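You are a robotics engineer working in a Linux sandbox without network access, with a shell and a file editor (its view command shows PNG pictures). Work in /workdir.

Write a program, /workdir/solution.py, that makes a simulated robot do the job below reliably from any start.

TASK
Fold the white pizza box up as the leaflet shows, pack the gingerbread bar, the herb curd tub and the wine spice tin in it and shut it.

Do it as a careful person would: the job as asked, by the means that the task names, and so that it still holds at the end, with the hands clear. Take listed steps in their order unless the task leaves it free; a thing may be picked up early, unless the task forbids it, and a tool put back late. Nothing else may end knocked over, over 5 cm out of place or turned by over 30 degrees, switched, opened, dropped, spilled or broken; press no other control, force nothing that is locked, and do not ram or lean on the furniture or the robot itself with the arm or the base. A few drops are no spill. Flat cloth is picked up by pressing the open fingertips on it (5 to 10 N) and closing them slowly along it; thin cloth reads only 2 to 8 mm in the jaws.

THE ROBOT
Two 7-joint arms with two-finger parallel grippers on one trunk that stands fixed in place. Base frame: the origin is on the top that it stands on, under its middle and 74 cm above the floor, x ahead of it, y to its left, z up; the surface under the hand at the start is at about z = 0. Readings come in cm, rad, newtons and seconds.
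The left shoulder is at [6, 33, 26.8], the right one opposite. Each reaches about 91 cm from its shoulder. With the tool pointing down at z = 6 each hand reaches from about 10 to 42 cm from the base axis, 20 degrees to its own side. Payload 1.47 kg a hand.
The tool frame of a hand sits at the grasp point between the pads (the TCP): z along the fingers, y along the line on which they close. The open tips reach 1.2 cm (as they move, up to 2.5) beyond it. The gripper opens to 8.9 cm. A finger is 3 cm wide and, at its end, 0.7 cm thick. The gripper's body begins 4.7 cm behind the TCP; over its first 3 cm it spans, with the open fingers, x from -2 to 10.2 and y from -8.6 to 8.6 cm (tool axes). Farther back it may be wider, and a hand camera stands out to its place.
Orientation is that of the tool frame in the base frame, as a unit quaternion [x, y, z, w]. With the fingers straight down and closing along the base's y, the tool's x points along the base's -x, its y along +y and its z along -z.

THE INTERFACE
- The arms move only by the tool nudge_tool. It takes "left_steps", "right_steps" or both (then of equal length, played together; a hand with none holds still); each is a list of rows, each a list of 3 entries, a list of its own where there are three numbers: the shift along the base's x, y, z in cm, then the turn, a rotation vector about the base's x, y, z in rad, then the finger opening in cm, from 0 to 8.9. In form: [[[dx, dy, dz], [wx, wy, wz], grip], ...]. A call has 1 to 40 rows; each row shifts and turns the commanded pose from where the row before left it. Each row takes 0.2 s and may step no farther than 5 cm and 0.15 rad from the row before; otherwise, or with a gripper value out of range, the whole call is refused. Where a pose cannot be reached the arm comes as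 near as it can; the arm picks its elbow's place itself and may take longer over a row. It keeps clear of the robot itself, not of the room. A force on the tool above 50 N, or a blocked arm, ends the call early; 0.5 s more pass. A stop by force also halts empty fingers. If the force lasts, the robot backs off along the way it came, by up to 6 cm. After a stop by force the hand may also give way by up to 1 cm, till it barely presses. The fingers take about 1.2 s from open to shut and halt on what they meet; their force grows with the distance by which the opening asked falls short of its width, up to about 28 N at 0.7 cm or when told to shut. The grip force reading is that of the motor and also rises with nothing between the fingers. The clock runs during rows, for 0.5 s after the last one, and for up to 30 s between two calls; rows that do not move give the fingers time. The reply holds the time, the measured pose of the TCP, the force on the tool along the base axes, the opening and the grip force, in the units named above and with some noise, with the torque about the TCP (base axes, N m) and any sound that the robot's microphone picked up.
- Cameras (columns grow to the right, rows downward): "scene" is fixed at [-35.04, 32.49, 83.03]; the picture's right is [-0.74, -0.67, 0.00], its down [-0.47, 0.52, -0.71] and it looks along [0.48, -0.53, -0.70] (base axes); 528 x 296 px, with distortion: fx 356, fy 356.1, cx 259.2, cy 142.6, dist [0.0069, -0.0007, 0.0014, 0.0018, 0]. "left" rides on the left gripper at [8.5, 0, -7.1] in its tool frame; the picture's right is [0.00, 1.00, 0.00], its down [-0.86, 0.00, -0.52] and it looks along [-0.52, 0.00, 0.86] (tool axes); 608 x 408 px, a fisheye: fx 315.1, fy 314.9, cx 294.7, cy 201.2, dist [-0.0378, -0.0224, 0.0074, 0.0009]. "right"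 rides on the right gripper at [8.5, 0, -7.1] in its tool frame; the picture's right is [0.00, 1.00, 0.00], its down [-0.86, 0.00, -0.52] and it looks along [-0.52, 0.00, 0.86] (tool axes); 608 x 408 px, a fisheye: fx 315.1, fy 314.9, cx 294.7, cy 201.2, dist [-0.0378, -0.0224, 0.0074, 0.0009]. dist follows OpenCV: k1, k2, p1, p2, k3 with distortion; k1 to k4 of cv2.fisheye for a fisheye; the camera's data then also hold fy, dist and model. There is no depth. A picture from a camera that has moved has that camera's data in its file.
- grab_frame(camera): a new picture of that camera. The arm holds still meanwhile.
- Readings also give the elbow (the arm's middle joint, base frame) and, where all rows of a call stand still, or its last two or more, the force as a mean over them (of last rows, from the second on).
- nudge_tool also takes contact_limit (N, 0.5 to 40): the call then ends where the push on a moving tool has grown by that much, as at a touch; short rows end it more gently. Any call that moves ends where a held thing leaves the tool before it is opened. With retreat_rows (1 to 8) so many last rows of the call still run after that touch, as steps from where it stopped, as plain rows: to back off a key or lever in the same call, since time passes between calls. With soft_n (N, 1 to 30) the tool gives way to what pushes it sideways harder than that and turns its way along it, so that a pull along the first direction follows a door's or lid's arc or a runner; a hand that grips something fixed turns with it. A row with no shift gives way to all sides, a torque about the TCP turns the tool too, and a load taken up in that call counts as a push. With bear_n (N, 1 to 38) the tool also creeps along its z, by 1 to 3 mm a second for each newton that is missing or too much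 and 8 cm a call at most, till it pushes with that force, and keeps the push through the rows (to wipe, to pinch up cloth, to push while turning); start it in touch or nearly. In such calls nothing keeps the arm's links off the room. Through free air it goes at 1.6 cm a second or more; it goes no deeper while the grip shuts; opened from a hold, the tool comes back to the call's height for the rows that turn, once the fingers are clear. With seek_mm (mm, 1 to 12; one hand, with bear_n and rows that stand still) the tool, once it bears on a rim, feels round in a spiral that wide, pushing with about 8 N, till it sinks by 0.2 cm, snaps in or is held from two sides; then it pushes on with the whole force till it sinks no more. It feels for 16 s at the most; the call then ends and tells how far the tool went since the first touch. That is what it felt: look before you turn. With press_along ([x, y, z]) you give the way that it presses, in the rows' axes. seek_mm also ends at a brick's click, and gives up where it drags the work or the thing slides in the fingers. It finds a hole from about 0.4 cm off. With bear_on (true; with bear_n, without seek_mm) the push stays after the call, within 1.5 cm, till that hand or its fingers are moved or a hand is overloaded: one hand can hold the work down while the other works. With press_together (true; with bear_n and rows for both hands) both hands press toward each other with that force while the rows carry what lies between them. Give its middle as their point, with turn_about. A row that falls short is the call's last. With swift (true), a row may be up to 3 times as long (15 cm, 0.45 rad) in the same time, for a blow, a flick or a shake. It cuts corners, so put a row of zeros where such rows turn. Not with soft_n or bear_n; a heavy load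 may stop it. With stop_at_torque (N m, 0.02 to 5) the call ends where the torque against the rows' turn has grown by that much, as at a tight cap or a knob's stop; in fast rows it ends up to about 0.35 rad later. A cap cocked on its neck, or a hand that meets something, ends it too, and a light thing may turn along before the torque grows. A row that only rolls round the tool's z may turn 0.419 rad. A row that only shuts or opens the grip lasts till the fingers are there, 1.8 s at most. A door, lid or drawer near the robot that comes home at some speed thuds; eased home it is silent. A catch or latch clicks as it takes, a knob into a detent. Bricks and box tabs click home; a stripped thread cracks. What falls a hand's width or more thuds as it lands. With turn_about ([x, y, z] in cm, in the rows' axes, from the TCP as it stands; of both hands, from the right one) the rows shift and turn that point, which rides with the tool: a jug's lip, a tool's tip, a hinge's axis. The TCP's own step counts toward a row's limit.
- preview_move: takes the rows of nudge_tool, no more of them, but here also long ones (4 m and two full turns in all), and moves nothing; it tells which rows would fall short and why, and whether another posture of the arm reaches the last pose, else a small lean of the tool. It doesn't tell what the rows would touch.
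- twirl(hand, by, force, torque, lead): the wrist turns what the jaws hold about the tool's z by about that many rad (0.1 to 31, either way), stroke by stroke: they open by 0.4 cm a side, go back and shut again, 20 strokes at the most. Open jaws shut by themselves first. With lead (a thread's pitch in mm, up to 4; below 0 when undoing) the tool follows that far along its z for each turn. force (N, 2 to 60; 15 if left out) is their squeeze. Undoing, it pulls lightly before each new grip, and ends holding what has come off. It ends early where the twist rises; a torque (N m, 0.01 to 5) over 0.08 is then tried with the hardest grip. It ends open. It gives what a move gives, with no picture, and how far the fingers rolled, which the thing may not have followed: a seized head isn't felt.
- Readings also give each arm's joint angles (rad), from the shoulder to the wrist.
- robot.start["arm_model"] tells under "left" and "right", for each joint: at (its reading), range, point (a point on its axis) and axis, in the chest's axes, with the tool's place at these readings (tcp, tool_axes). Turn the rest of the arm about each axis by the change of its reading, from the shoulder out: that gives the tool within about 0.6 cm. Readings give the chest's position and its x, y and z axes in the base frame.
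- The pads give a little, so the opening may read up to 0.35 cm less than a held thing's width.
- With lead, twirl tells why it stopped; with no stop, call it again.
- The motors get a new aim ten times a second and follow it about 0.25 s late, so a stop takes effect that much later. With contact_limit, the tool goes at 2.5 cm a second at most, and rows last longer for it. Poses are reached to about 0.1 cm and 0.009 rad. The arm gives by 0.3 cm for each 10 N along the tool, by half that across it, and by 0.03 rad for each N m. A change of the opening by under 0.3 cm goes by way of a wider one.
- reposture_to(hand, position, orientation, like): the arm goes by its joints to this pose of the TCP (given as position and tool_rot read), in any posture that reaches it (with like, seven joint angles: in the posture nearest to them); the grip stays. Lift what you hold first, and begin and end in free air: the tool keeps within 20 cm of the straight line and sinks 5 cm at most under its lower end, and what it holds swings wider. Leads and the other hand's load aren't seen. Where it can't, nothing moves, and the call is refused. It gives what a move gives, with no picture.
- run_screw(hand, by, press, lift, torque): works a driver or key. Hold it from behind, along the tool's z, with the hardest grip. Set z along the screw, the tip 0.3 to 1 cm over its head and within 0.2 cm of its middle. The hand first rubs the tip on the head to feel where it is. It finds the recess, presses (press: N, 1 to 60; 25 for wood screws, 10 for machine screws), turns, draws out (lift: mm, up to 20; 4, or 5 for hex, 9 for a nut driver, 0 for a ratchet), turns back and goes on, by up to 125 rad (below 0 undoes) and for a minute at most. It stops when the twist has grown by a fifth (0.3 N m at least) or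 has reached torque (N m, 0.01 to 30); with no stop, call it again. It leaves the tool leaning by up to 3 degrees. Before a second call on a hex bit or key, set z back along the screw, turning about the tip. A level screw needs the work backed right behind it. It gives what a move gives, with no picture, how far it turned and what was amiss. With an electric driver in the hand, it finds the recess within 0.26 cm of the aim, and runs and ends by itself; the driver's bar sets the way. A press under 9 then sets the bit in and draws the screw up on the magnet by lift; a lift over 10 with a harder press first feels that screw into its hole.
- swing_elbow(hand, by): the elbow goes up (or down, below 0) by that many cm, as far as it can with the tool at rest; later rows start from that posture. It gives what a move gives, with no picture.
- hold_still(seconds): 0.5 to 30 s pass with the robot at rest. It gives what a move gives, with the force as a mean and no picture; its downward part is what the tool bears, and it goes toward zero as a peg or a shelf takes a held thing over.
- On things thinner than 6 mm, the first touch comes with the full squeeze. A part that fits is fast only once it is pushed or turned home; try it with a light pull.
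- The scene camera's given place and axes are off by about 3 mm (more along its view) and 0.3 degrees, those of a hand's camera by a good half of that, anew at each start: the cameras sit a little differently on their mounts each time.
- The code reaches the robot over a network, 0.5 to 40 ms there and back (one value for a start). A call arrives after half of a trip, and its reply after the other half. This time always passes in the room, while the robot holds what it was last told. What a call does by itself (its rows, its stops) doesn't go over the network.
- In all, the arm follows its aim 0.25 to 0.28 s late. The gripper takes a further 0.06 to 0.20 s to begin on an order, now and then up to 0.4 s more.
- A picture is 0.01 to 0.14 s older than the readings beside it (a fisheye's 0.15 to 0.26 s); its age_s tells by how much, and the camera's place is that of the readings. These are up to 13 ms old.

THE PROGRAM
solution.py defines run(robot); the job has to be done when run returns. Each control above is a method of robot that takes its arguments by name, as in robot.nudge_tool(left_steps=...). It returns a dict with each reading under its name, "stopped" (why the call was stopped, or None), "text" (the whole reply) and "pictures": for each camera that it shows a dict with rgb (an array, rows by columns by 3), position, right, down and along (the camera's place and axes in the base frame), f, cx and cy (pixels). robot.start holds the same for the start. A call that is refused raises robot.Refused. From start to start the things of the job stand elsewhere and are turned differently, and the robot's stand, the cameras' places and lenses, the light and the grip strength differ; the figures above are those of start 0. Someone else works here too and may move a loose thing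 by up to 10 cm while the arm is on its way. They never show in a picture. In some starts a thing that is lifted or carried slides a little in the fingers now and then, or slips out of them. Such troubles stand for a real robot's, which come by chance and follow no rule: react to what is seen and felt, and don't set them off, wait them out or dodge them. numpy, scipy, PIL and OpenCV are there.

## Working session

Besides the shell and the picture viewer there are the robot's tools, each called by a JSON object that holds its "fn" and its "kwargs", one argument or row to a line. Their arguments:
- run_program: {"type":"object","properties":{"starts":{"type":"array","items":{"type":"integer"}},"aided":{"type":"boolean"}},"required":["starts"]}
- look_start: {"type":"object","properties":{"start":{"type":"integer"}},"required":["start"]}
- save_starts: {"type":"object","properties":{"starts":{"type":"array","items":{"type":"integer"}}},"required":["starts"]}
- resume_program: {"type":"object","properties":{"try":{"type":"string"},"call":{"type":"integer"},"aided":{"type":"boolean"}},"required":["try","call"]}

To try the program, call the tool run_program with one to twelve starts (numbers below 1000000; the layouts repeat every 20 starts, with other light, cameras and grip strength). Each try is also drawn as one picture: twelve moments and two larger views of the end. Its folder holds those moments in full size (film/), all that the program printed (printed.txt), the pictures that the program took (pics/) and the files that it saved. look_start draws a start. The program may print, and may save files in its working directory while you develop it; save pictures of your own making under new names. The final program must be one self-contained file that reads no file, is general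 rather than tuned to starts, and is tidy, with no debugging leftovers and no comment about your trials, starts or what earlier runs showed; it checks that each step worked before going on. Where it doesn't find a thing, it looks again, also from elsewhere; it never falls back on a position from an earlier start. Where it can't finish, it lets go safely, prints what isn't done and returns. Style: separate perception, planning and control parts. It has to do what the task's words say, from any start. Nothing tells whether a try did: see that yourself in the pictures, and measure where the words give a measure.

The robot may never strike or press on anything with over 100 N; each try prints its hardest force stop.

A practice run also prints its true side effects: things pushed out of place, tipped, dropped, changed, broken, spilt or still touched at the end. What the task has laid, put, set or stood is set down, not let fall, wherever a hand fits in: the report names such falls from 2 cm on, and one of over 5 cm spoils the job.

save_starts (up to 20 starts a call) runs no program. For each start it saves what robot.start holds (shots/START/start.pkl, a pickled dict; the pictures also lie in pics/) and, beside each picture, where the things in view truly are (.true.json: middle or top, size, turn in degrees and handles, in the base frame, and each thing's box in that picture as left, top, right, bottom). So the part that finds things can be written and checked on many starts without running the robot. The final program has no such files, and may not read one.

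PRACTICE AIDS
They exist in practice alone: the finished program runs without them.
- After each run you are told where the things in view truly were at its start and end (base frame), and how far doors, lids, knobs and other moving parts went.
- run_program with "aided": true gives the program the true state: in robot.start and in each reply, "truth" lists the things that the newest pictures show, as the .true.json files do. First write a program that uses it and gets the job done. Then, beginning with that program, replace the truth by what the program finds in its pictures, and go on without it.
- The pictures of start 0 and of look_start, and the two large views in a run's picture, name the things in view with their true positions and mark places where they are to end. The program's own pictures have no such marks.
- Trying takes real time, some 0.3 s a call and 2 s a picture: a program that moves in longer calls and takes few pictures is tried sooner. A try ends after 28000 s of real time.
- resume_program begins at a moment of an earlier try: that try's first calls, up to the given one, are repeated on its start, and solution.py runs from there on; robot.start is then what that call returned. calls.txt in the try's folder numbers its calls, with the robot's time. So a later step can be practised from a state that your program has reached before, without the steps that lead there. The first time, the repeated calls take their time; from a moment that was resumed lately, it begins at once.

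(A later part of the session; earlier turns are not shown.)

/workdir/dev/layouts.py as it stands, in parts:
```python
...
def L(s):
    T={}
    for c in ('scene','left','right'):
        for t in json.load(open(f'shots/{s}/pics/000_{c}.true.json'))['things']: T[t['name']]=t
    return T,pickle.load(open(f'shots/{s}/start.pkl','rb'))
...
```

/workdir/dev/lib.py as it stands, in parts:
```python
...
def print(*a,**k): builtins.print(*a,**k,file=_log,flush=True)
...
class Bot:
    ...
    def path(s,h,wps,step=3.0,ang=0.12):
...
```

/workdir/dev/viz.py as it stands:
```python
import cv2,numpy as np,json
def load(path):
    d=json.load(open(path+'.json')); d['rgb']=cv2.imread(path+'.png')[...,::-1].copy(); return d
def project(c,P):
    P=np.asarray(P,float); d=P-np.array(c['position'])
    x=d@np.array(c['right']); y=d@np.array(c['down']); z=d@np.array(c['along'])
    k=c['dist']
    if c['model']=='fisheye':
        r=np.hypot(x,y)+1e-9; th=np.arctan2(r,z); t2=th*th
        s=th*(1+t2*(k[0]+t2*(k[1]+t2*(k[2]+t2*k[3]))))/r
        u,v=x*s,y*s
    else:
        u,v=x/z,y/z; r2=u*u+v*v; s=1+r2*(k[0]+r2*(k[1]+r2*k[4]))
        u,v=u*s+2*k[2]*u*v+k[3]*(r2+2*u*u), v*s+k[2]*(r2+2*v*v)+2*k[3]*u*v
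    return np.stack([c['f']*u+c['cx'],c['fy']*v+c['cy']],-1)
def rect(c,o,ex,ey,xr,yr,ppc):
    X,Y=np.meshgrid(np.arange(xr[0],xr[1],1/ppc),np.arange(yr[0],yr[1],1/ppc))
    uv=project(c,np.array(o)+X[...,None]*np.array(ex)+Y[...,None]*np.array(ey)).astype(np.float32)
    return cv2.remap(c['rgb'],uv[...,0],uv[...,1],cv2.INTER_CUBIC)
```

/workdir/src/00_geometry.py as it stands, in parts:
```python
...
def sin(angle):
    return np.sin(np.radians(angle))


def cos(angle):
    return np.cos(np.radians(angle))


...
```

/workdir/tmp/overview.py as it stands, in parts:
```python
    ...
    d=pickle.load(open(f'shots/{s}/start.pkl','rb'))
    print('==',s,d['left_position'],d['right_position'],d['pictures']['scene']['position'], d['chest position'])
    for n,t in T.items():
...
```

{"fn": "run_program", "kwargs": {
  "starts": [2,4,9,13,16],
  "aided": true
}}

```text
start 2: the program ran to its end; ended at 15 s after 14 calls; force stops 0; side effects: none; picture: runs/054_start2/film.png
truly, at the start (base frame, cm): white pizza box middle [17.8, -14.2, 0.2], turned 142.0 degrees; gingerbread bar middle [11.6, -58.3, 1.0], turned -127.0 degrees; white pizza box inside top [17.7, -14.3, 0.3], turned 142.0 degrees; herb curd tub middle [2.7, 11.5, 1.3], turned 141.0 degrees; wine spice tin middle [28.0, 12.2, 1.1], turned 5.0 degrees; leaflet middle [46.0, -11.0, 13.3], turned -96.0 degrees; white pizza box left front ear middle [33.0, -11.8, 0.2], turned to -0.0 degrees (shut 90.0, open 0.0); white pizza box inner wall middle [27.9, -1.1, 0.2], turned to 0.0 degrees (shut 90.0, open 0.0); white pizza box wall top middle [26.3, -3.3, 0.2], turned to -0.0 degrees (shut 90.0, open 0.0); white pizza box front wall middle [24.6, -5.4, 0.2], turned to -0.0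 degrees (shut 90.0, open 0.0); white pizza box left side middle [26.1, -20.7, 0.2], turned to 0.0 degrees (shut 90.0, open 0.0); white pizza box right front ear middle [16.3, 1.2, 0.2], turned to -0.0 degrees (shut 90.0, open 0.0); white pizza box left back ear middle [19.4, -29.3, 0.2], turned to 0.0 degrees (shut 90.0, open 0.0); white pizza box left lid wing middle [11.9, -37.4, 0.2], turned to 0.0 degrees (shut 90.0, open 0.0)
truly, at the end (base frame, cm): white pizza box middle [17.8, -14.2, 0.2], turned 142.0 degrees; gingerbread bar middle [11.6, -58.3, 1.0], turned -127.0 degrees; white pizza box inside top [17.7, -14.3, 0.3], turned 142.0 degrees; herb curd tub middle [2.7, 11.5, 1.3], turned 141.0 degrees; wine spice tin middle [28.0, 12.2, 1.1], turned 5.0 degrees; white pizza box left back ear middle [19.4, -29.3, 0.2], turned to 0.0 degrees (shut 90.0, open 0.0); white pizza box left side middle [26.1, -20.7, 0.2], turned to 0.0 degrees (shut 90.0, open 0.0); white pizza box back wall middle [11.0, -22.9, 0.2], turned to -0.0 degrees (shut 90.0, open 0.0); leaflet middle [46.0, -11.0, 13.3], turned -96.0 degrees; white pizza box left lid wing middle [11.9, -37.4, 0.2], turned to 0.0 degrees (shut 90.0, open 0.0); white pizza box left front ear middle [33.0, -11.8, 0.2], turned to -0.0 degrees (shut 90.0, open 0.0); white pizza box lid middle [4.5, -31.3, 0.2], turned to 0.0 degrees (shut 90.0, open 0.0); white pizza box front wall middle [24.6, -5.4, 0.2], turned to -0.0 degrees (shut 90.0, open 0.0); white pizza box wall top middle [26.3, -3.3, 0.2], turned to -0.0 degrees (shut 90.0, open 0.0); white pizza box right back ear middle [2.7, -16.4, 0.2], turned to 0.0 degrees (shut 90.0, open 0.0); white pizza box right side middle [9.4, -7.7, 0.2], turned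 to 0.0 degrees (shut 90.0, open 0.0)
truly, parts that move: white pizza box left front ear turns from 90 (shut) to 0 (open) degrees: -0 at the start, -0 to -0 on the way, -0 at the end; white pizza box inner wall turns from 90 (shut) to 0 (open) degrees: 0 at the start, 0 to 0 on the way, 0 at the end; white pizza box wall top turns from 90 (shut) to 0 (open) degrees: -0 at the start, -0 to -0 on the way, -0 at the end; white pizza box front wall turns from 90 (shut) to 0 (open) degrees: -0 at the start, -0 to -0 on the way, -0 at the end; white pizza box left side turns from 90 (shut) to 0 (open) degrees: 0 at the start, 0 to 0 on the way, 0 at the end; white pizza box right front ear turns from 90 (shut) to 0 (open) degrees: -0 at the start, -0 to -0 on the way, -0 at the end; white pizza box left back ear turns from 90 (shut) to 0 (open) degrees: 0 at the start, 0 to 0 on the way, 0 at the end; white pizza box left lid wing turns from 90 (shut) to 0 (open) degrees: 0 at the start, 0 to 0 on the way, 0 at the end
left True [-0.6  -0.95 -0.    2.57  0.66  1.94 -2.06] True [-0.57 -0.96 -0.02  2.57  0.65  1.93 -2.04]
right True [-0.6  -0.95 -0.    2.57  0.66  1.94 -2.06] True [-0.57 -0.96 -0.02  2.57  0.65  1.92 -2.04]
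left True [-0.76 -0.55 -0.    2.14  0.14  1.74 -2.31] True [-0.7  -0.55 -0.04  2.14  0.12  1.74 -2.29]
right True [-0.76 -0.55 -0.    2.14  0.14  1.74 -2.31] True [-0.69 -0.55 -0.04  2.14  0.12  1.74 -2.28]
left True [-0.6  -0.95 -0.    2.57  0.66  1.94 -2.06] True [-0.58 -0.95 -0.01  2.57  0.66  1.93 -2.05]
right True [-0.6  -0.95 -0.    2.57  0.66  1.94 -2.06] True [-0.58 -0.96 -0.01  2.57  0.66  1.93 -2.05]

start 4: the program ran to its end; ended at 14 s after 14 calls; force stops 0; side effects: none; picture: runs/054_start4/film.png
truly, at the start (base frame, cm): white pizza box middle [13.2, -13.2, 0.2], turned 178.0 degrees; gingerbread bar middle [29.8, -64.7, 1.0], turned 64.0 degrees; white pizza box inside top [13.1, -13.4, 0.3], turned 178.0 degrees; herb curd tub middle [1.7, 12.2, 1.3], turned -158.0 degrees; wine spice tin middle [10.8, 18.5, 1.1], turned -90.0 degrees; leaflet middle [43.6, -30.7, 13.3], turned -108.0 degrees; white pizza box left lid wing middle [21.9, -35.5, 0.2], turned to 0.0 degrees (shut 90.0, open 0.0); white pizza box left back ear middle [23.3, -24.6, 0.2], turned to 0.0 degrees (shut 90.0, open 0.0); white pizza box lid flap middle [12.0, -44.9, 0.2], turned to 0.0 degrees (shut 90.0, open 0.0); white pizza box lid middle [12.4, -34.8, 0.2], turned to 0.0 degrees (shut 90.0, open 0.0); white pizza box back wall middle [12.8, -24.3, 0.2], turned to -0.0 degrees (shut 90.0, open 0.0); white pizza box left front ear middle [24.1, -2.3, 0.2], turned to -0.0 degrees (shut 90.0, open 0.0); white pizza box right lid wing middle [2.8, -34.8, 0.2], turned to 0.0 degrees (shut 90.0, open 0.0); white pizza box left side middle [23.7, -13.6, 0.2], turned to 0.0 degrees (shut 90.0, open 0.0); white pizza box right back ear middle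 [2.2, -23.8, 0.2], turned to 0.0 degrees (shut 90.0, open 0.0); white pizza box wall top middle [13.6, 0.6, 0.2], turned to -0.0 degrees (shut 90.0, open 0.0)
truly, at the end (base frame, cm): white pizza box middle [13.2, -13.2, 0.2], turned 178.0 degrees; gingerbread bar middle [29.8, -64.7, 1.0], turned 64.0 degrees; white pizza box inside top [13.1, -13.4, 0.3], turned 178.0 degrees; herb curd tub middle [1.7, 12.2, 1.3], turned -158.0 degrees; wine spice tin middle [10.8, 18.5, 1.1], turned -90.0 degrees; leaflet middle [43.6, -30.7, 13.3], turned -108.0 degrees; white pizza box left back ear middle [23.3, -24.6, 0.2], turned to 0.0 degrees (shut 90.0, open 0.0); white pizza box left lid wing middle [21.9, -35.5, 0.2], turned to 0.0 degrees (shut 90.0, open 0.0); white pizza box back wall middle [12.8, -24.3, 0.2], turned to -0.0 degrees (shut 90.0, open 0.0); white pizza box left side middle [23.7, -13.6, 0.2], turned to 0.0 degrees (shut 90.0, open 0.0); white pizza box lid middle [12.4, -34.8, 0.2], turned to 0.0 degrees (shut 90.0, open 0.0); white pizza box right back ear middle [2.2, -23.8, 0.2], turned to 0.0 degrees (shut 90.0, open 0.0); white pizza box lid flap middle [12.0, -44.9, 0.2], turned to 0.0 degrees (shut 90.0, open 0.0); white pizza box right lid wing middle [2.8, -34.8, 0.2], turned to 0.0 degrees (shut 90.0, open 0.0); white pizza box left front ear middle [24.1, -2.3, 0.2], turned to -0.0 degrees (shut 90.0, open 0.0); white pizza box inner wall middle [13.7, 3.3, 0.2], turned to 0.0 degrees (shut 90.0, open 0.0)
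truly, parts that move: white pizza box left lid wing turns from 90 (shut) to 0 (open) degrees: 0 at the start, 0 to 0 on the way, 0 at the end; white pizza box left back ear turns from 90 (shut) to 0 (open) degrees: 0 at the start, 0 to 0 on the way, 0 at the end; white pizza box lid flap turns from 90 (shut) to 0 (open) degrees: 0 at the start, 0 to 0 on the way, 0 at the end; white pizza box lid turns from 90 (shut) to 0 (open) degrees: 0 at the start, 0 to 0 on the way, 0 at the end; white pizza box back wall turns from 90 (shut) to 0 (open) degrees: -0 at the start, -0 to -0 on the way, -0 at the end; white pizza box left front ear turns from 90 (shut) to 0 (open) degrees: -0 at the start, -0 to -0 on the way, -0 at the end; white pizza box right lid wing turns from 90 (shut) to 0 (open) degrees: 0 at the start, 0 to 0 on the way, 0 at the end; white pizza box left side turns from 90 (shut) to 0 (open) degrees: 0 at the start, 0 to 0 on the way, 0 at the end
left True [-0.6  -0.95 -0.    2.57  0.66  1.94 -2.06] True [-0.57 -0.96 -0.02  2.57  0.65  1.92 -2.04]
right True [-0.6  -0.95 -0.    2.57  0.66  1.94 -2.06] True [-0.56 -0.96 -0.02  2.58  0.65  1.92 -2.04]
left True [-0.76 -0.55 -0.    2.14  0.14  1.74 -2.31] True [-0.7  -0.54 -0.04  2.14  0.12  1.74 -2.29]
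right True [-0.76 -0.55 -0.    2.14  0.13  1.74 -2.31] True [-0.7  -0.55 -0.04  2.14  0.12  1.73 -2.29]
left True [-0.6  -0.95 -0.    2.57  0.66  1.94 -2.06] True [-0.58 -0.96 -0.01  2.57  0.65  1.93 -2.05]
right True [-0.6  -0.95 -0.    2.57  0.66  1.94 -2.06] True [-0.58 -0.96 -0.01  2.57  0.65  1.93 -2.05]

start 9: the program ran to its end; ended at 15 s after 14 calls; force stops 0; side effects: none; picture: runs/054_start9/film.png
truly, at the start (base frame, cm): white pizza box middle [15.9, -10.3, 0.2], turned -173.0 degrees; gingerbread bar middle [3.0, -48.8, 1.0], turned -140.0 degrees; white pizza box inside top [15.9, -10.5, 0.3], turned -173.0 degrees; herb curd tub middle [0.4, 10.0, 1.3], turned 58.0 degrees; wine spice tin middle [19.6, 19.0, 1.1], turned 92.0 degrees; leaflet middle [42.3, -13.8, 13.3], turned -92.0 degrees; white pizza box left side middle [26.3, -8.9, 0.2], turned to 0.0 degrees (shut 90.0, open 0.0); white pizza box left back ear middle [27.8, -19.8, 0.2], turned to 0.0 degrees (shut 90.0, open 0.0); white pizza box left front ear middle [24.9, 2.2, 0.2], turned to -0.0 degrees (shut 90.0, open 0.0); white pizza box left lid wing middle [28.2, -30.8, 0.2], turned to 0.0 degrees (shut 90.0, open 0.0); white pizza box lid flap middle [20.0, -41.7, 0.2], turned to 0.0 degrees (shut 90.0, open 0.0); white pizza box back wall middle [17.3, -21.3, 0.2], turned to -0.0 degrees (shut 90.0, open 0.0); white pizza box front wall middle [14.4, 0.7, 0.2], turned to -0.0 degrees (shut 90.0, open 0.0); white pizza box wall top middle [14.1, 3.4, 0.2], turned to -0.0 degrees (shut 90.0, open 0.0); white pizza box lid middle [18.7, -31.7, 0.2], turned to 0.0 degrees (shut 90.0, open 0.0); white pizza box inner wall middle [13.7, 6.1, 0.2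], turned to 0.0 degrees (shut 90.0, open 0.0)
truly, at the end (base frame, cm): white pizza box middle [15.9, -10.3, 0.2], turned -173.0 degrees; gingerbread bar middle [3.0, -48.8, 1.0], turned -140.0 degrees; white pizza box inside top [15.9, -10.5, 0.3], turned -173.0 degrees; herb curd tub middle [0.4, 10.0, 1.3], turned 58.0 degrees; wine spice tin middle [19.6, 19.0, 1.1], turned 92.0 degrees; leaflet middle [42.3, -13.8, 13.3], turned -92.0 degrees; white pizza box left lid wing middle [28.2, -30.8, 0.2], turned to 0.0 degrees (shut 90.0, open 0.0); white pizza box left back ear middle [27.8, -19.8, 0.2], turned to 0.0 degrees (shut 90.0, open 0.0); white pizza box lid middle [18.7, -31.7, 0.2], turned to 0.0 degrees (shut 90.0, open 0.0); white pizza box back wall middle [17.3, -21.3, 0.2], turned to -0.0 degrees (shut 90.0, open 0.0); white pizza box lid flap middle [20.0, -41.7, 0.2], turned to 0.0 degrees (shut 90.0, open 0.0); white pizza box right lid wing middle [9.2, -33.3, 0.2], turned to 0.0 degrees (shut 90.0, open 0.0); white pizza box left side middle [26.3, -8.9, 0.2], turned to 0.0 degrees (shut 90.0, open 0.0); white pizza box right back ear middle [6.8, -22.6, 0.2], turned to 0.0 degrees (shut 90.0, open 0.0); white pizza box inner wall middle [13.7, 6.1, 0.2], turned to 0.0 degrees (shut 90.0, open 0.0); white pizza box right side middle [5.4, -11.7, 0.2], turned to 0.0 degrees (shut 90.0, open 0.0)
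truly, parts that move: white pizza box left side turns from 90 (shut) to 0 (open) degrees: 0 at the start, 0 to 0 on the way, 0 at the end; white pizza box left back ear turns from 90 (shut) to 0 (open) degrees: 0 at the start, 0 to 0 on the way, 0 at the end; white pizza box left front ear turns from 90 (shut) to 0 (open) degrees: -0 at the start, -0 to -0 on the way, -0 at the end; white pizza box left lid wing turns from 90 (shut) to 0 (open) degrees: 0 at the start, 0 to 0 on the way, 0 at the end; white pizza box lid flap turns from 90 (shut) to 0 (open) degrees: 0 at the start, 0 to 0 on the way, 0 at the end; white pizza box back wall turns from 90 (shut) to 0 (open) degrees: -0 at the start, -0 to -0 on the way, -0 at the end; white pizza box front wall turns from 90 (shut) to 0 (open) degrees: -0 at the start, -0 to -0 on the way, -0 at the end; white pizza box wall top turns from 90 (shut) to 0 (open) degrees: -0 at the start, -0 to -0 on the way, -0 at the end
left True [-0.6  -0.95 -0.    2.57  0.66  1.94 -2.06] True [-0.56 -0.95 -0.02  2.57  0.65  1.92 -2.05]
right True [-0.6  -0.95 -0.    2.57  0.66  1.94 -2.06] True [-0.56 -0.96 -0.02  2.57  0.65  1.92 -2.04]
left True [-0.76 -0.55 -0.    2.14  0.13  1.74 -2.31] True [-0.7  -0.54 -0.05  2.13  0.12  1.74 -2.29]
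right True [-0.76 -0.55 -0.    2.14  0.14  1.74 -2.31] True [-0.7  -0.55 -0.04  2.14  0.12  1.74 -2.29]
left True [-0.6  -0.95 -0.    2.57  0.66  1.94 -2.06] True [-0.58 -0.96 -0.    2.57  0.66  1.93 -2.05]
right True [-0.6  -0.95 -0.    2.57  0.66  1.94 -2.06] True [-0.58 -0.96 -0.01  2.57  0.66  1.93 -2.05]

start 13: the program ran to its end; ended at 15 s after 14 calls; force stops 0; side effects: none; picture: runs/054_start13/film.png
truly, at the start (base frame, cm): white pizza box middle [19.1, 12.8, 0.2], turned -179.0 degrees; gingerbread bar middle [31.0, -40.8, 1.0], turned -171.0 degrees; white pizza box inside top [19.1, 12.7, 0.3], turned -179.0 degrees; herb curd tub middle [17.6, 39.6, 1.3], turned 80.0 degrees; wine spice tin middle [44.2, 27.9, 1.1], turned -83.0 degrees; leaflet middle [46.5, -6.1, 13.3], turned -85.0 degrees; white pizza box left front ear middle [29.4, 24.3, 0.2], turned to -0.0 degrees (shut 90.0, open 0.0); white pizza box left back ear middle [29.9, 2.1, 0.2], turned to 0.0 degrees (shut 90.0, open 0.0); white pizza box left lid wing middle [29.2, -8.9, 0.2], turned to 0.0 degrees (shut 90.0, open 0.0); white pizza box inner wall middle [18.7, 29.3, 0.2], turned to 0.0 degrees (shut 90.0, open 0.0); white pizza box left side middle [29.7, 13.1, 0.2], turned to 0.0 degrees (shut 90.0, open 0.0); white pizza box wall top middle [18.7, 26.6, 0.2], turned to -0.0 degrees (shut 90.0, open 0.0); white pizza box front wall middle [18.8, 23.9, 0.2], turned to -0.0 degrees (shut 90.0, open 0.0); white pizza box back wall middle [19.4, 1.8, 0.2], turned to -0.0 degrees (shut 90.0, open 0.0)
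truly, at the end (base frame, cm): white pizza box middle [19.1, 12.8, 0.2], turned -179.0 degrees; gingerbread bar middle [31.0, -40.8, 1.0], turned -171.0 degrees; white pizza box inside top [19.1, 12.7, 0.3], turned -179.0 degrees; herb curd tub middle [17.6, 39.6, 1.3], turned 80.0 degrees; wine spice tin middle [44.2, 27.9, 1.1], turned -83.0 degrees; white pizza box wall top middle [18.7, 26.6, 0.2], turned to -0.0 degrees (shut 90.0, open 0.0); white pizza box front wall middle [18.8, 23.9, 0.2], turned to -0.0 degrees (shut 90.0, open 0.0); white pizza box left front ear middle [29.4, 24.3, 0.2], turned to -0.0 degrees (shut 90.0, open 0.0); white pizza box inner wall middle [18.7, 29.3, 0.2], turned to 0.0 degrees (shut 90.0, open 0.0); white pizza box lid flap middle [19.9, -18.9, 0.2], turned to 0.0 degrees (shut 90.0, open 0.0); white pizza box left side middle [29.7, 13.1, 0.2], turned to 0.0 degrees (shut 90.0, open 0.0); white pizza box right front ear middle [8.3, 23.8, 0.2], turned to -0.0 degrees (shut 90.0, open 0.0); white pizza box lid middle [19.7, -8.8, 0.2], turned to 0.0 degrees (shut 90.0, open 0.0); white pizza box left lid wing middle [29.2, -8.9, 0.2], turned to 0.0 degrees (shut 90.0, open 0.0); leaflet middle [46.5, -6.1, 13.3], turned -85.0 degrees; white pizza box right side middle [8.5, 12.6, 0.2], turned to 0.0 degrees (shut 90.0, open 0.0)
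truly, parts that move: white pizza box left front ear turns from 90 (shut) to 0 (open) degrees: -0 at the start, -0 to -0 on the way, -0 at the end; white pizza box left back ear turns from 90 (shut) to 0 (open) degrees: 0 at the start, 0 to 0 on the way, 0 at the end; white pizza box left lid wing turns from 90 (shut) to 0 (open) degrees: 0 at the start, 0 to 0 on the way, 0 at the end; white pizza box inner wall turns from 90 (shut) to 0 (open) degrees: 0 at the start, 0 to 0 on the way, 0 at the end; white pizza box left side turns from 90 (shut) to 0 (open) degrees: 0 at the start, 0 to 0 on the way, 0 at the end; white pizza box wall top turns from 90 (shut) to 0 (open) degrees: -0 at the start, -0 to -0 on the way, -0 at the end; white pizza box front wall turns from 90 (shut) to 0 (open) degrees: -0 at the start, -0 to -0 on the way, -0 at the end; white pizza box back wall turns from 90 (shut) to 0 (open) degrees: -0 at the start, -0 to -0 on the way, -0 at the end
right True [-0.6  -0.95 -0.    2.57  0.66  1.94 -2.06] True [-0.57 -0.96 -0.02  2.57  0.65  1.92 -2.04]
left True [-0.6  -0.95 -0.    2.57  0.66  1.94 -2.06] True [-0.57 -0.96 -0.02  2.57  0.65  1.92 -2.04]
right True [-0.76 -0.55 -0.    2.14  0.13  1.74 -2.31] True [-0.69 -0.55 -0.05  2.13  0.12  1.74 -2.29]
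left True [-0.76 -0.55 -0.    2.14  0.14  1.74 -2.31] True [-0.7  -0.55 -0.05  2.14  0.12  1.74 -2.29]
right True [-0.6  -0.95 -0.    2.57  0.66  1.94 -2.06] True [-0.58 -0.96 -0.01  2.57  0.66  1.93 -2.05]
left True [-0.6  -0.95 -0.    2.57  0.66  1.94 -2.06] True [-0.58 -0.96 -0.01  2.57  0.66  1.93 -2.05]

start 16: the program crashed; ended at 11 s after 6 calls; force stops 1, the hardest at 50 N; side effects: none; picture: runs/054_start16/film.png
truly, at the start (base frame, cm): white pizza box middle [14.2, 15.1, 0.2], turned 163.0 degrees; gingerbread bar middle [16.2, -23.5, 1.0], turned 6.0 degrees; white pizza box inside top [14.2, 14.9, 0.3], turned 163.0 degrees; herb curd tub middle [38.8, 29.8, 1.3], turned -42.0 degrees; wine spice tin middle [29.6, 45.1, 1.1], turned 87.0 degrees; leaflet middle [43.5, 0.2, 13.3], turned -103.0 degrees; white pizza box left side middle [24.3, 12.0, 0.2], turned to 0.0 degrees (shut 90.0, open 0.0); white pizza box left front ear middle [27.6, 22.7, 0.2], turned to -0.0 degrees (shut 90.0, open 0.0); white pizza box left back ear middle [21.1, 1.4, 0.2], turned to 0.0 degrees (shut 90.0, open 0.0); white pizza box inner wall middle [19.0, 30.9, 0.2], turned to 0.0 degrees (shut 90.0, open 0.0); white pizza box wall top middle [18.2, 28.3, 0.2], turned to -0.0 degrees (shut 90.0, open 0.0); white pizza box left lid wing middle [17.0, -8.7, 0.2], turned to 0.0 degrees (shut 90.0, open 0.0); white pizza box front wall middle [17.4, 25.7, 0.2], turned to -0.0 degrees (shut 90.0, open 0.0); white pizza box back wall middle [11.0, 4.5, 0.2], turned to -0.0 degrees (shut 90.0, open 0.0)
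truly, at the end (base frame, cm): white pizza box middle [14.2, 15.1, 0.2], turned 163.0 degrees; gingerbread bar middle [16.2, -23.5, 1.0], turned 6.0 degrees; white pizza box inside top [14.2, 14.9, 0.3], turned 163.0 degrees; herb curd tub middle [38.8, 29.8, 1.3], turned -42.0 degrees; wine spice tin middle [29.6, 45.1, 1.1], turned 87.0 degrees; white pizza box left front ear middle [27.6, 22.7, 0.2], turned to -0.0 degrees (shut 90.0, open 0.0); white pizza box wall top middle [18.2, 28.3, 0.2], turned to -0.0 degrees (shut 90.0, open 0.0); white pizza box front wall middle [17.4, 25.7, 0.2], turned to -0.0 degrees (shut 90.0, open 0.0); white pizza box inner wall middle [19.0, 30.9, 0.2], turned to 0.0 degrees (shut 90.0, open 0.0); white pizza box left side middle [24.3, 12.0, 0.2], turned to 0.0 degrees (shut 90.0, open 0.0); white pizza box right front ear middle [7.4, 28.9, 0.2], turned to -0.0 degrees (shut 90.0, open 0.0); white pizza box right side middle [4.1, 18.1, 0.2], turned to 0.0 degrees (shut 90.0, open 0.0); leaflet middle [43.5, 0.2, 13.3], turned -103.0 degrees; white pizza box left back ear middle [21.1, 1.4, 0.2], turned to 0.0 degrees (shut 90.0, open 0.0); white pizza box back wall middle [11.0, 4.5, 0.2], turned to -0.0 degrees (shut 90.0, open 0.0); white pizza box right back ear middle [0.9, 7.6, 0.2], turned to 0.0 degrees (shut 90.0, open 0.0)
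truly, parts that move: white pizza box left side turns from 90 (shut) to 0 (open) degrees: 0 at the start, 0 to 0 on the way, 0 at the end; white pizza box left front ear turns from 90 (shut) to 0 (open) degrees: -0 at the start, -0 to -0 on the way, -0 at the end; white pizza box left back ear turns from 90 (shut) to 0 (open) degrees: 0 at the start, 0 to 0 on the way, 0 at the end; white pizza box inner wall turns from 90 (shut) to 0 (open) degrees: 0 at the start, 0 to 0 on the way, 0 at the end; white pizza box wall top turns from 90 (shut) to 0 (open) degrees: -0 at the start, -0 to -0 on the way, -0 at the end; white pizza box left lid wing turns from 90 (shut) to 0 (open) degrees: 0 at the start, 0 to 0 on the way, 0 at the end; white pizza box front wall turns from 90 (shut) to 0 (open) degrees: -0 at the start, -0 to -0 on the way, -0 at the end; white pizza box back wall turns from 90 (shut) to 0 (open) degrees: -0 at the start, -0 to -0 on the way, -0 at the end
right True [-0.6  -0.95 -0.    2.57  0.66  1.94 -2.06] True [-0.57 -0.96 -0.02  2.57  0.65  1.92 -2.04]
left True [-0.6  -0.95 -0.    2.57  0.66  1.94 -2.06] True [-0.56 -0.96 -0.02  2.57  0.65  1.92 -2.03]
Traceback (most recent call last):
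  File "solution.py", line 375, in run
    print(h, ok, q.round(2), H.reposture(h, q, T), H.joints(h).round(2))
                             ~~~~~~~~~~~^^^^^^^^^
  File "solution.py", line 305, in reposture
    raise Trouble(self.reading["stopped"])
<run_path>.Trouble: stopped (right hand): the force on the tool passed its limit at 50 N (the readings are from after the stop); the commanded pose is now the measured one
```

```bash
cd /workdir; ls runs/054_start16/pics runs/054_start16/film; cat runs/054_start16/calls.txt | cut -c1-250; python3 - <<'E'
import cv2,glob,numpy as np
fs=sorted(glob.glob('runs/054_start16/film/*.png'))
a=[cv2.resize(cv2.imread(f),(608,341)) for f in (fs[-1],)]+[cv2.imread(f) for f in sorted(glob.glob('runs/054_start16/pics/*.png'))[3:5]]
b=[cv2.imread(f) for f in sorted(glob.glob('runs/054_start9/pics/*.png'))[3:7]]
a[0]=cv2.copyMakeBorder(a[0],0,67,0,0,0)
cv2.imwrite('tmp/a.png',np.vstack([np.hstack(a),np.hstack([b[0],b[1],b[3]])]))
E
```

```text
runs/054_start16/film:
00_0s.png
01_0s.png
02_0s.png
03_9s.png
04_9s.png
05_9s.png
06_9s.png
07_9s.png
08_9s.png
09_11s.png
10_11s.png
11_11s.png

runs/054_start16/pics:
000_left.json
000_left.png
000_right.json
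000_right.png
000_scene.json
000_scene.png
005_left.json
005_left.png
006_right.json
006_right.png
1 1.2 s nudge_tool
2 3.4 s reposture_to
3 9.3 s reposture_to
4 9.3 s grab_frame
5 9.3 s grab_frame
6 10.6 s reposture_to
```

View /workdir/tmp/a.png

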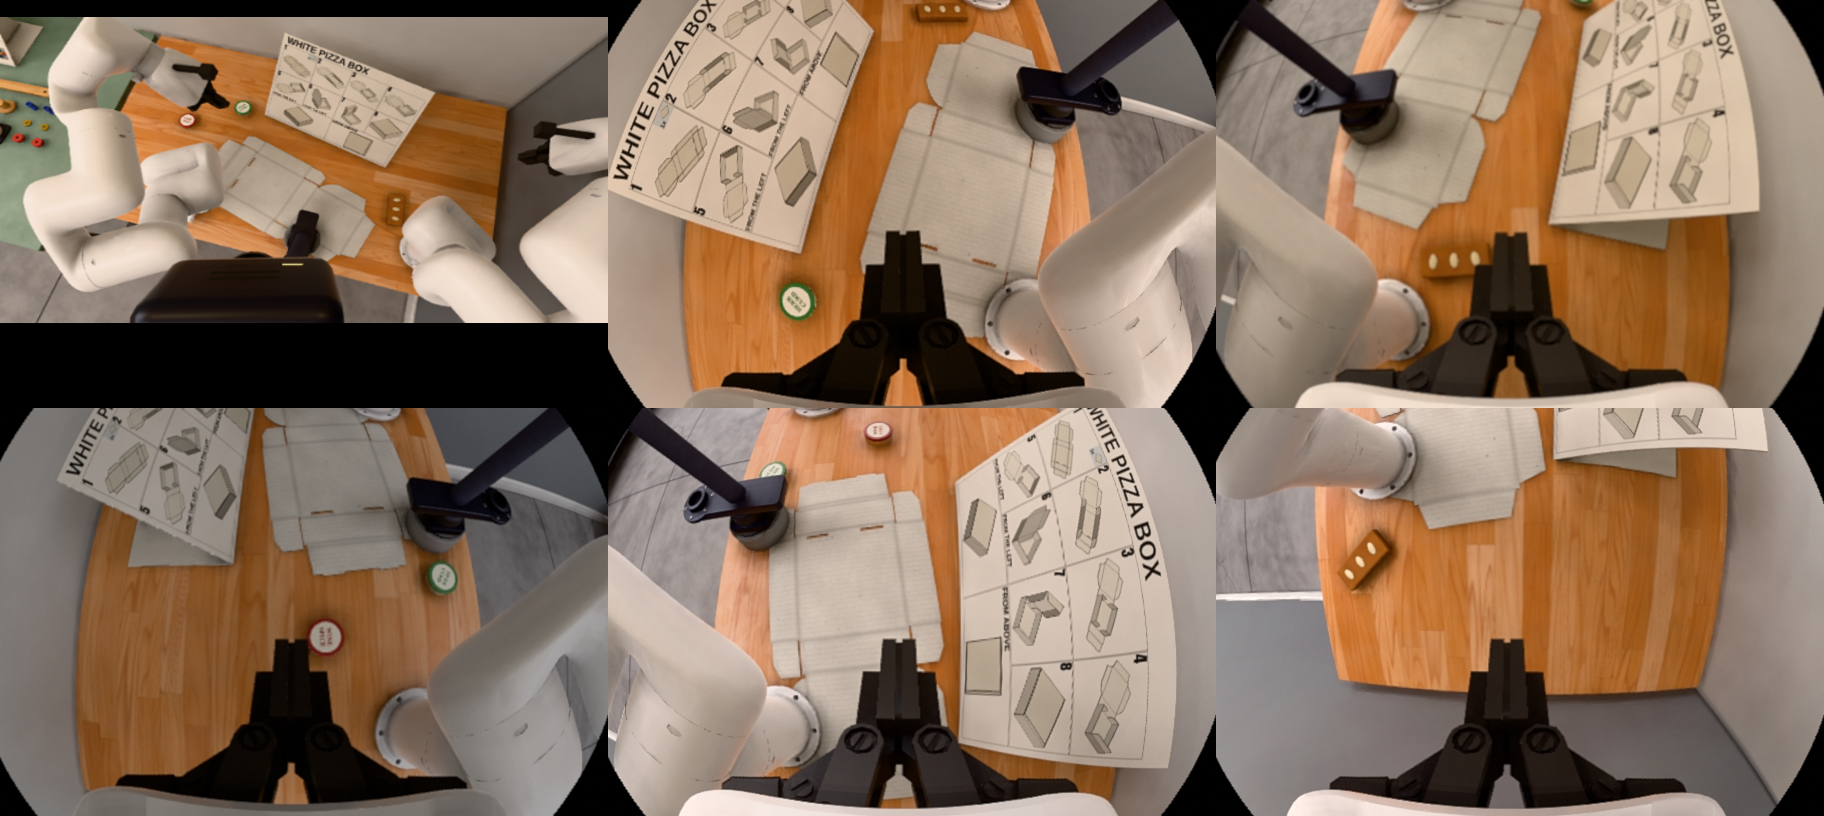

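```bash
cd /workdir
cat > tmp/q.py <<'E'
import sys; sys.path.insert(0,'dev')
from layouts import *
import viz
ims=[]
for s in range(20):
    T,d=L(s); c=d['pictures']['scene']
    im=viz.rect(c,(0,0,0),(0,-1,0),(-1,0,0),(-80,100),(-75,25),2).copy()
    for y in range(-100,81,10): cv2.line(im,(int((80-y)*2),194),(int((80-y)*2),200-(10 if y%50==0 else 0)),(255,255,0))
    cv2.putText(im,str(s),(4,16),0,.6,(255,255,0),1); ims.append(im[...,::-1])
    f=im.astype(float); m=((f[...,0]-f[...,2])/(f[...,0]+1)>.45)&(f[...,0]>60)&(f[...,1]>.45*f[...,0])&(f[...,1]<.8*f[...,0])
    m=cv2.morphologyEx(m.astype(np.uint8),cv2.MORPH_OPEN,np.ones((5,5))); r,cc=np.nonzero(m)
    print(s,'x',75-r.max()/2,75-r.min()/2,'y',80-cc.max()/2,80-cc.min()/2,'| Ry',d['right_position'][1])
cv2.imwrite('tmp/a.png',np.vstack([np.hstack(ims[i:i+4]) for i in range(0,20,4)]))
E
python3 tmp/q.py
```

```text
0 x -8.0 62.5 y -82.0 26.5 | Ry -44.19
1 x -7.5 62.5 y -76.0 44.0 | Ry -25.22
2 x -7.5 63.5 y -83.0 80.0 | Ry -46.87
3 x -7.5 63.0 y -61.5 58.5 | Ry -6.47
4 x -8.0 63.0 y -83.0 68.5 | Ry -41.06
5 x -7.0 63.0 y -71.5 49.5 | Ry -26.75
6 x -7.0 62.5 y -62.5 58.5 | Ry -3.21
7 x -8.0 63.0 y -83.0 72.5 | Ry -49.87
8 x -7.0 62.5 y -82.5 31.5 | Ry -47.73
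9 x -7.5 63.5 y -73.5 48.0 | Ry -49.38
10 x -7.5 63.5 y -71.5 48.5 | Ry -13.18
11 x -8.5 63.5 y -83.0 39.5 | Ry -51.58
12 x -8.0 62.5 y -83.0 80.0 | Ry -42.25
13 x -7.5 63.0 y -62.0 58.5 | Ry -1.53
14 x -7.5 62.5 y -81.5 38.5 | Ry -44.56
15 x -7.5 62.5 y -84.0 33.0 | Ry -54.34
16 x -7.5 63.0 y -51.0 69.5 | Ry 7.87
17 x -7.0 62.0 y -61.5 58.0 | Ry -2.13
18 x -8.0 62.0 y -62.0 58.0 | Ry 0.18
19 x -7.0 63.5 y -76.5 44.0 | Ry -48.66
```

View /workdir/tmp/a.png

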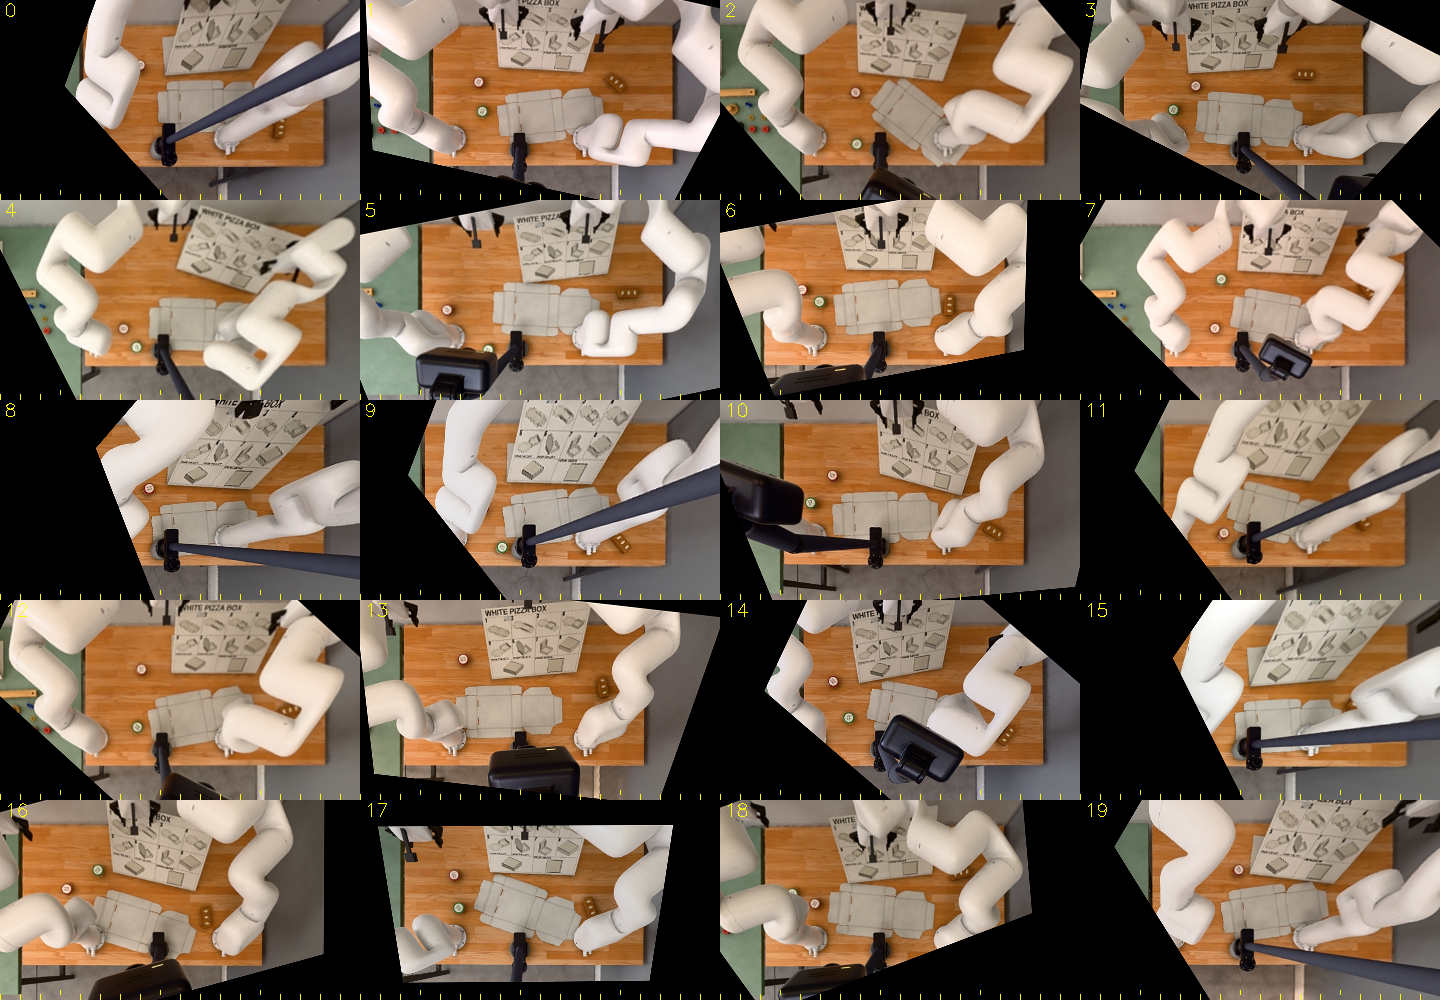

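```bash
cd /workdir; cat > tmp/q.py <<'E'
import sys,glob; sys.path.insert(0,'dev')
from layouts import *
import viz
rows=[]
for s in (2,4,9,13):
    T,d=L(s); fs=sorted(glob.glob(f'runs/054_start{s}/pics/0[0-9][1-9]_*.png')+glob.glob(f'runs/054_start{s}/pics/010_*.png')); cs=[viz.load(f[:-4]) for f in fs]
    row=[]
    for n,idx in (('herb curd tub',(0,2)),('wine spice tin',(0,2)),('gingerbread bar',(3,))):
        t=T[n]; a=np.radians(t['yaw']); ex=np.array([np.cos(a),np.sin(a),0]); ey=np.array([np.sin(a),-np.cos(a),0])
        for i in idx:
            w=6.5 if 'bar' in n else 4
            im=viz.rect(cs[i],(*t['centre'][:2],t['size'][2]),ex,ey,(-w,w),(-4,4),22); row.append(im)
            if i in(0,3): print(s,n,'mid',im[88,im.shape[1]//2],'rim',im[88-(38 if 'bar' in n else 54),im.shape[1]//2],'out',im[3,3])
    for i in (0,1):
        b=T['white pizza box']['centre']; print('  card',viz.rect(cs[i],(b[0],b[1],0),(1,0,0),(0,1,0),(0,4),(0,4),2).mean((0,1)).round())
    if s==9:
        im=viz.rect(cs[3],(0,0,-74),(0,-1,0),(-1,0,0),(60,100),(0,40),4.4)[:176,:176]
    else: im=np.zeros((176,176,3),np.uint8)
    rows.append(np.hstack(row+[im]))
cv2.imwrite('tmp/a.png',np.vstack(rows)[...,::-1])
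E
python3 tmp/q.py && echo ok
```

```text
2 herb curd tub mid [175 169 137] rim [ 91 104  57] out [128  72  20]
2 wine spice tin mid [177 141 119] rim [125  49  27] out [165  94  33]
2 gingerbread bar mid [191 165 119] rim [124  67  12] out [151  86  24]
  card [162. 146. 127.]
  card [168. 153. 134.]
4 herb curd tub mid [249 242 210] rim [ 66 116  54] out [203 135  74]
4 wine spice tin mid [195 158 135] rim [114  31   3] out [198 124  59]
4 gingerbread bar mid [132  97  55] rim [29 16  3] out [28 19 11]
  card [196. 184. 163.]
  card [176. 164. 144.]
9 herb curd tub mid [151 153 137] rim [82 90 56] out [159 117  82]
9 wine spice tin mid [158 142 130] rim [89 23 11] out [135  84  43]
9 gingerbread bar mid [232 196 151] rim [116  61   9] out [203 128  72]
  card [133. 128. 121.]
  card [202. 187. 173.]
13 herb curd tub mid [19 11  3] rim [19 11  3] out [152  99  56]
13 wine spice tin mid [205 165 141] rim [164  92  45] out [193 120  61]
13 gingerbread bar mid [162 134  95] rim [105  55   6] out [153  92  37]
  card [183. 165. 146.]
  card [191. 172. 153.]
ok
```

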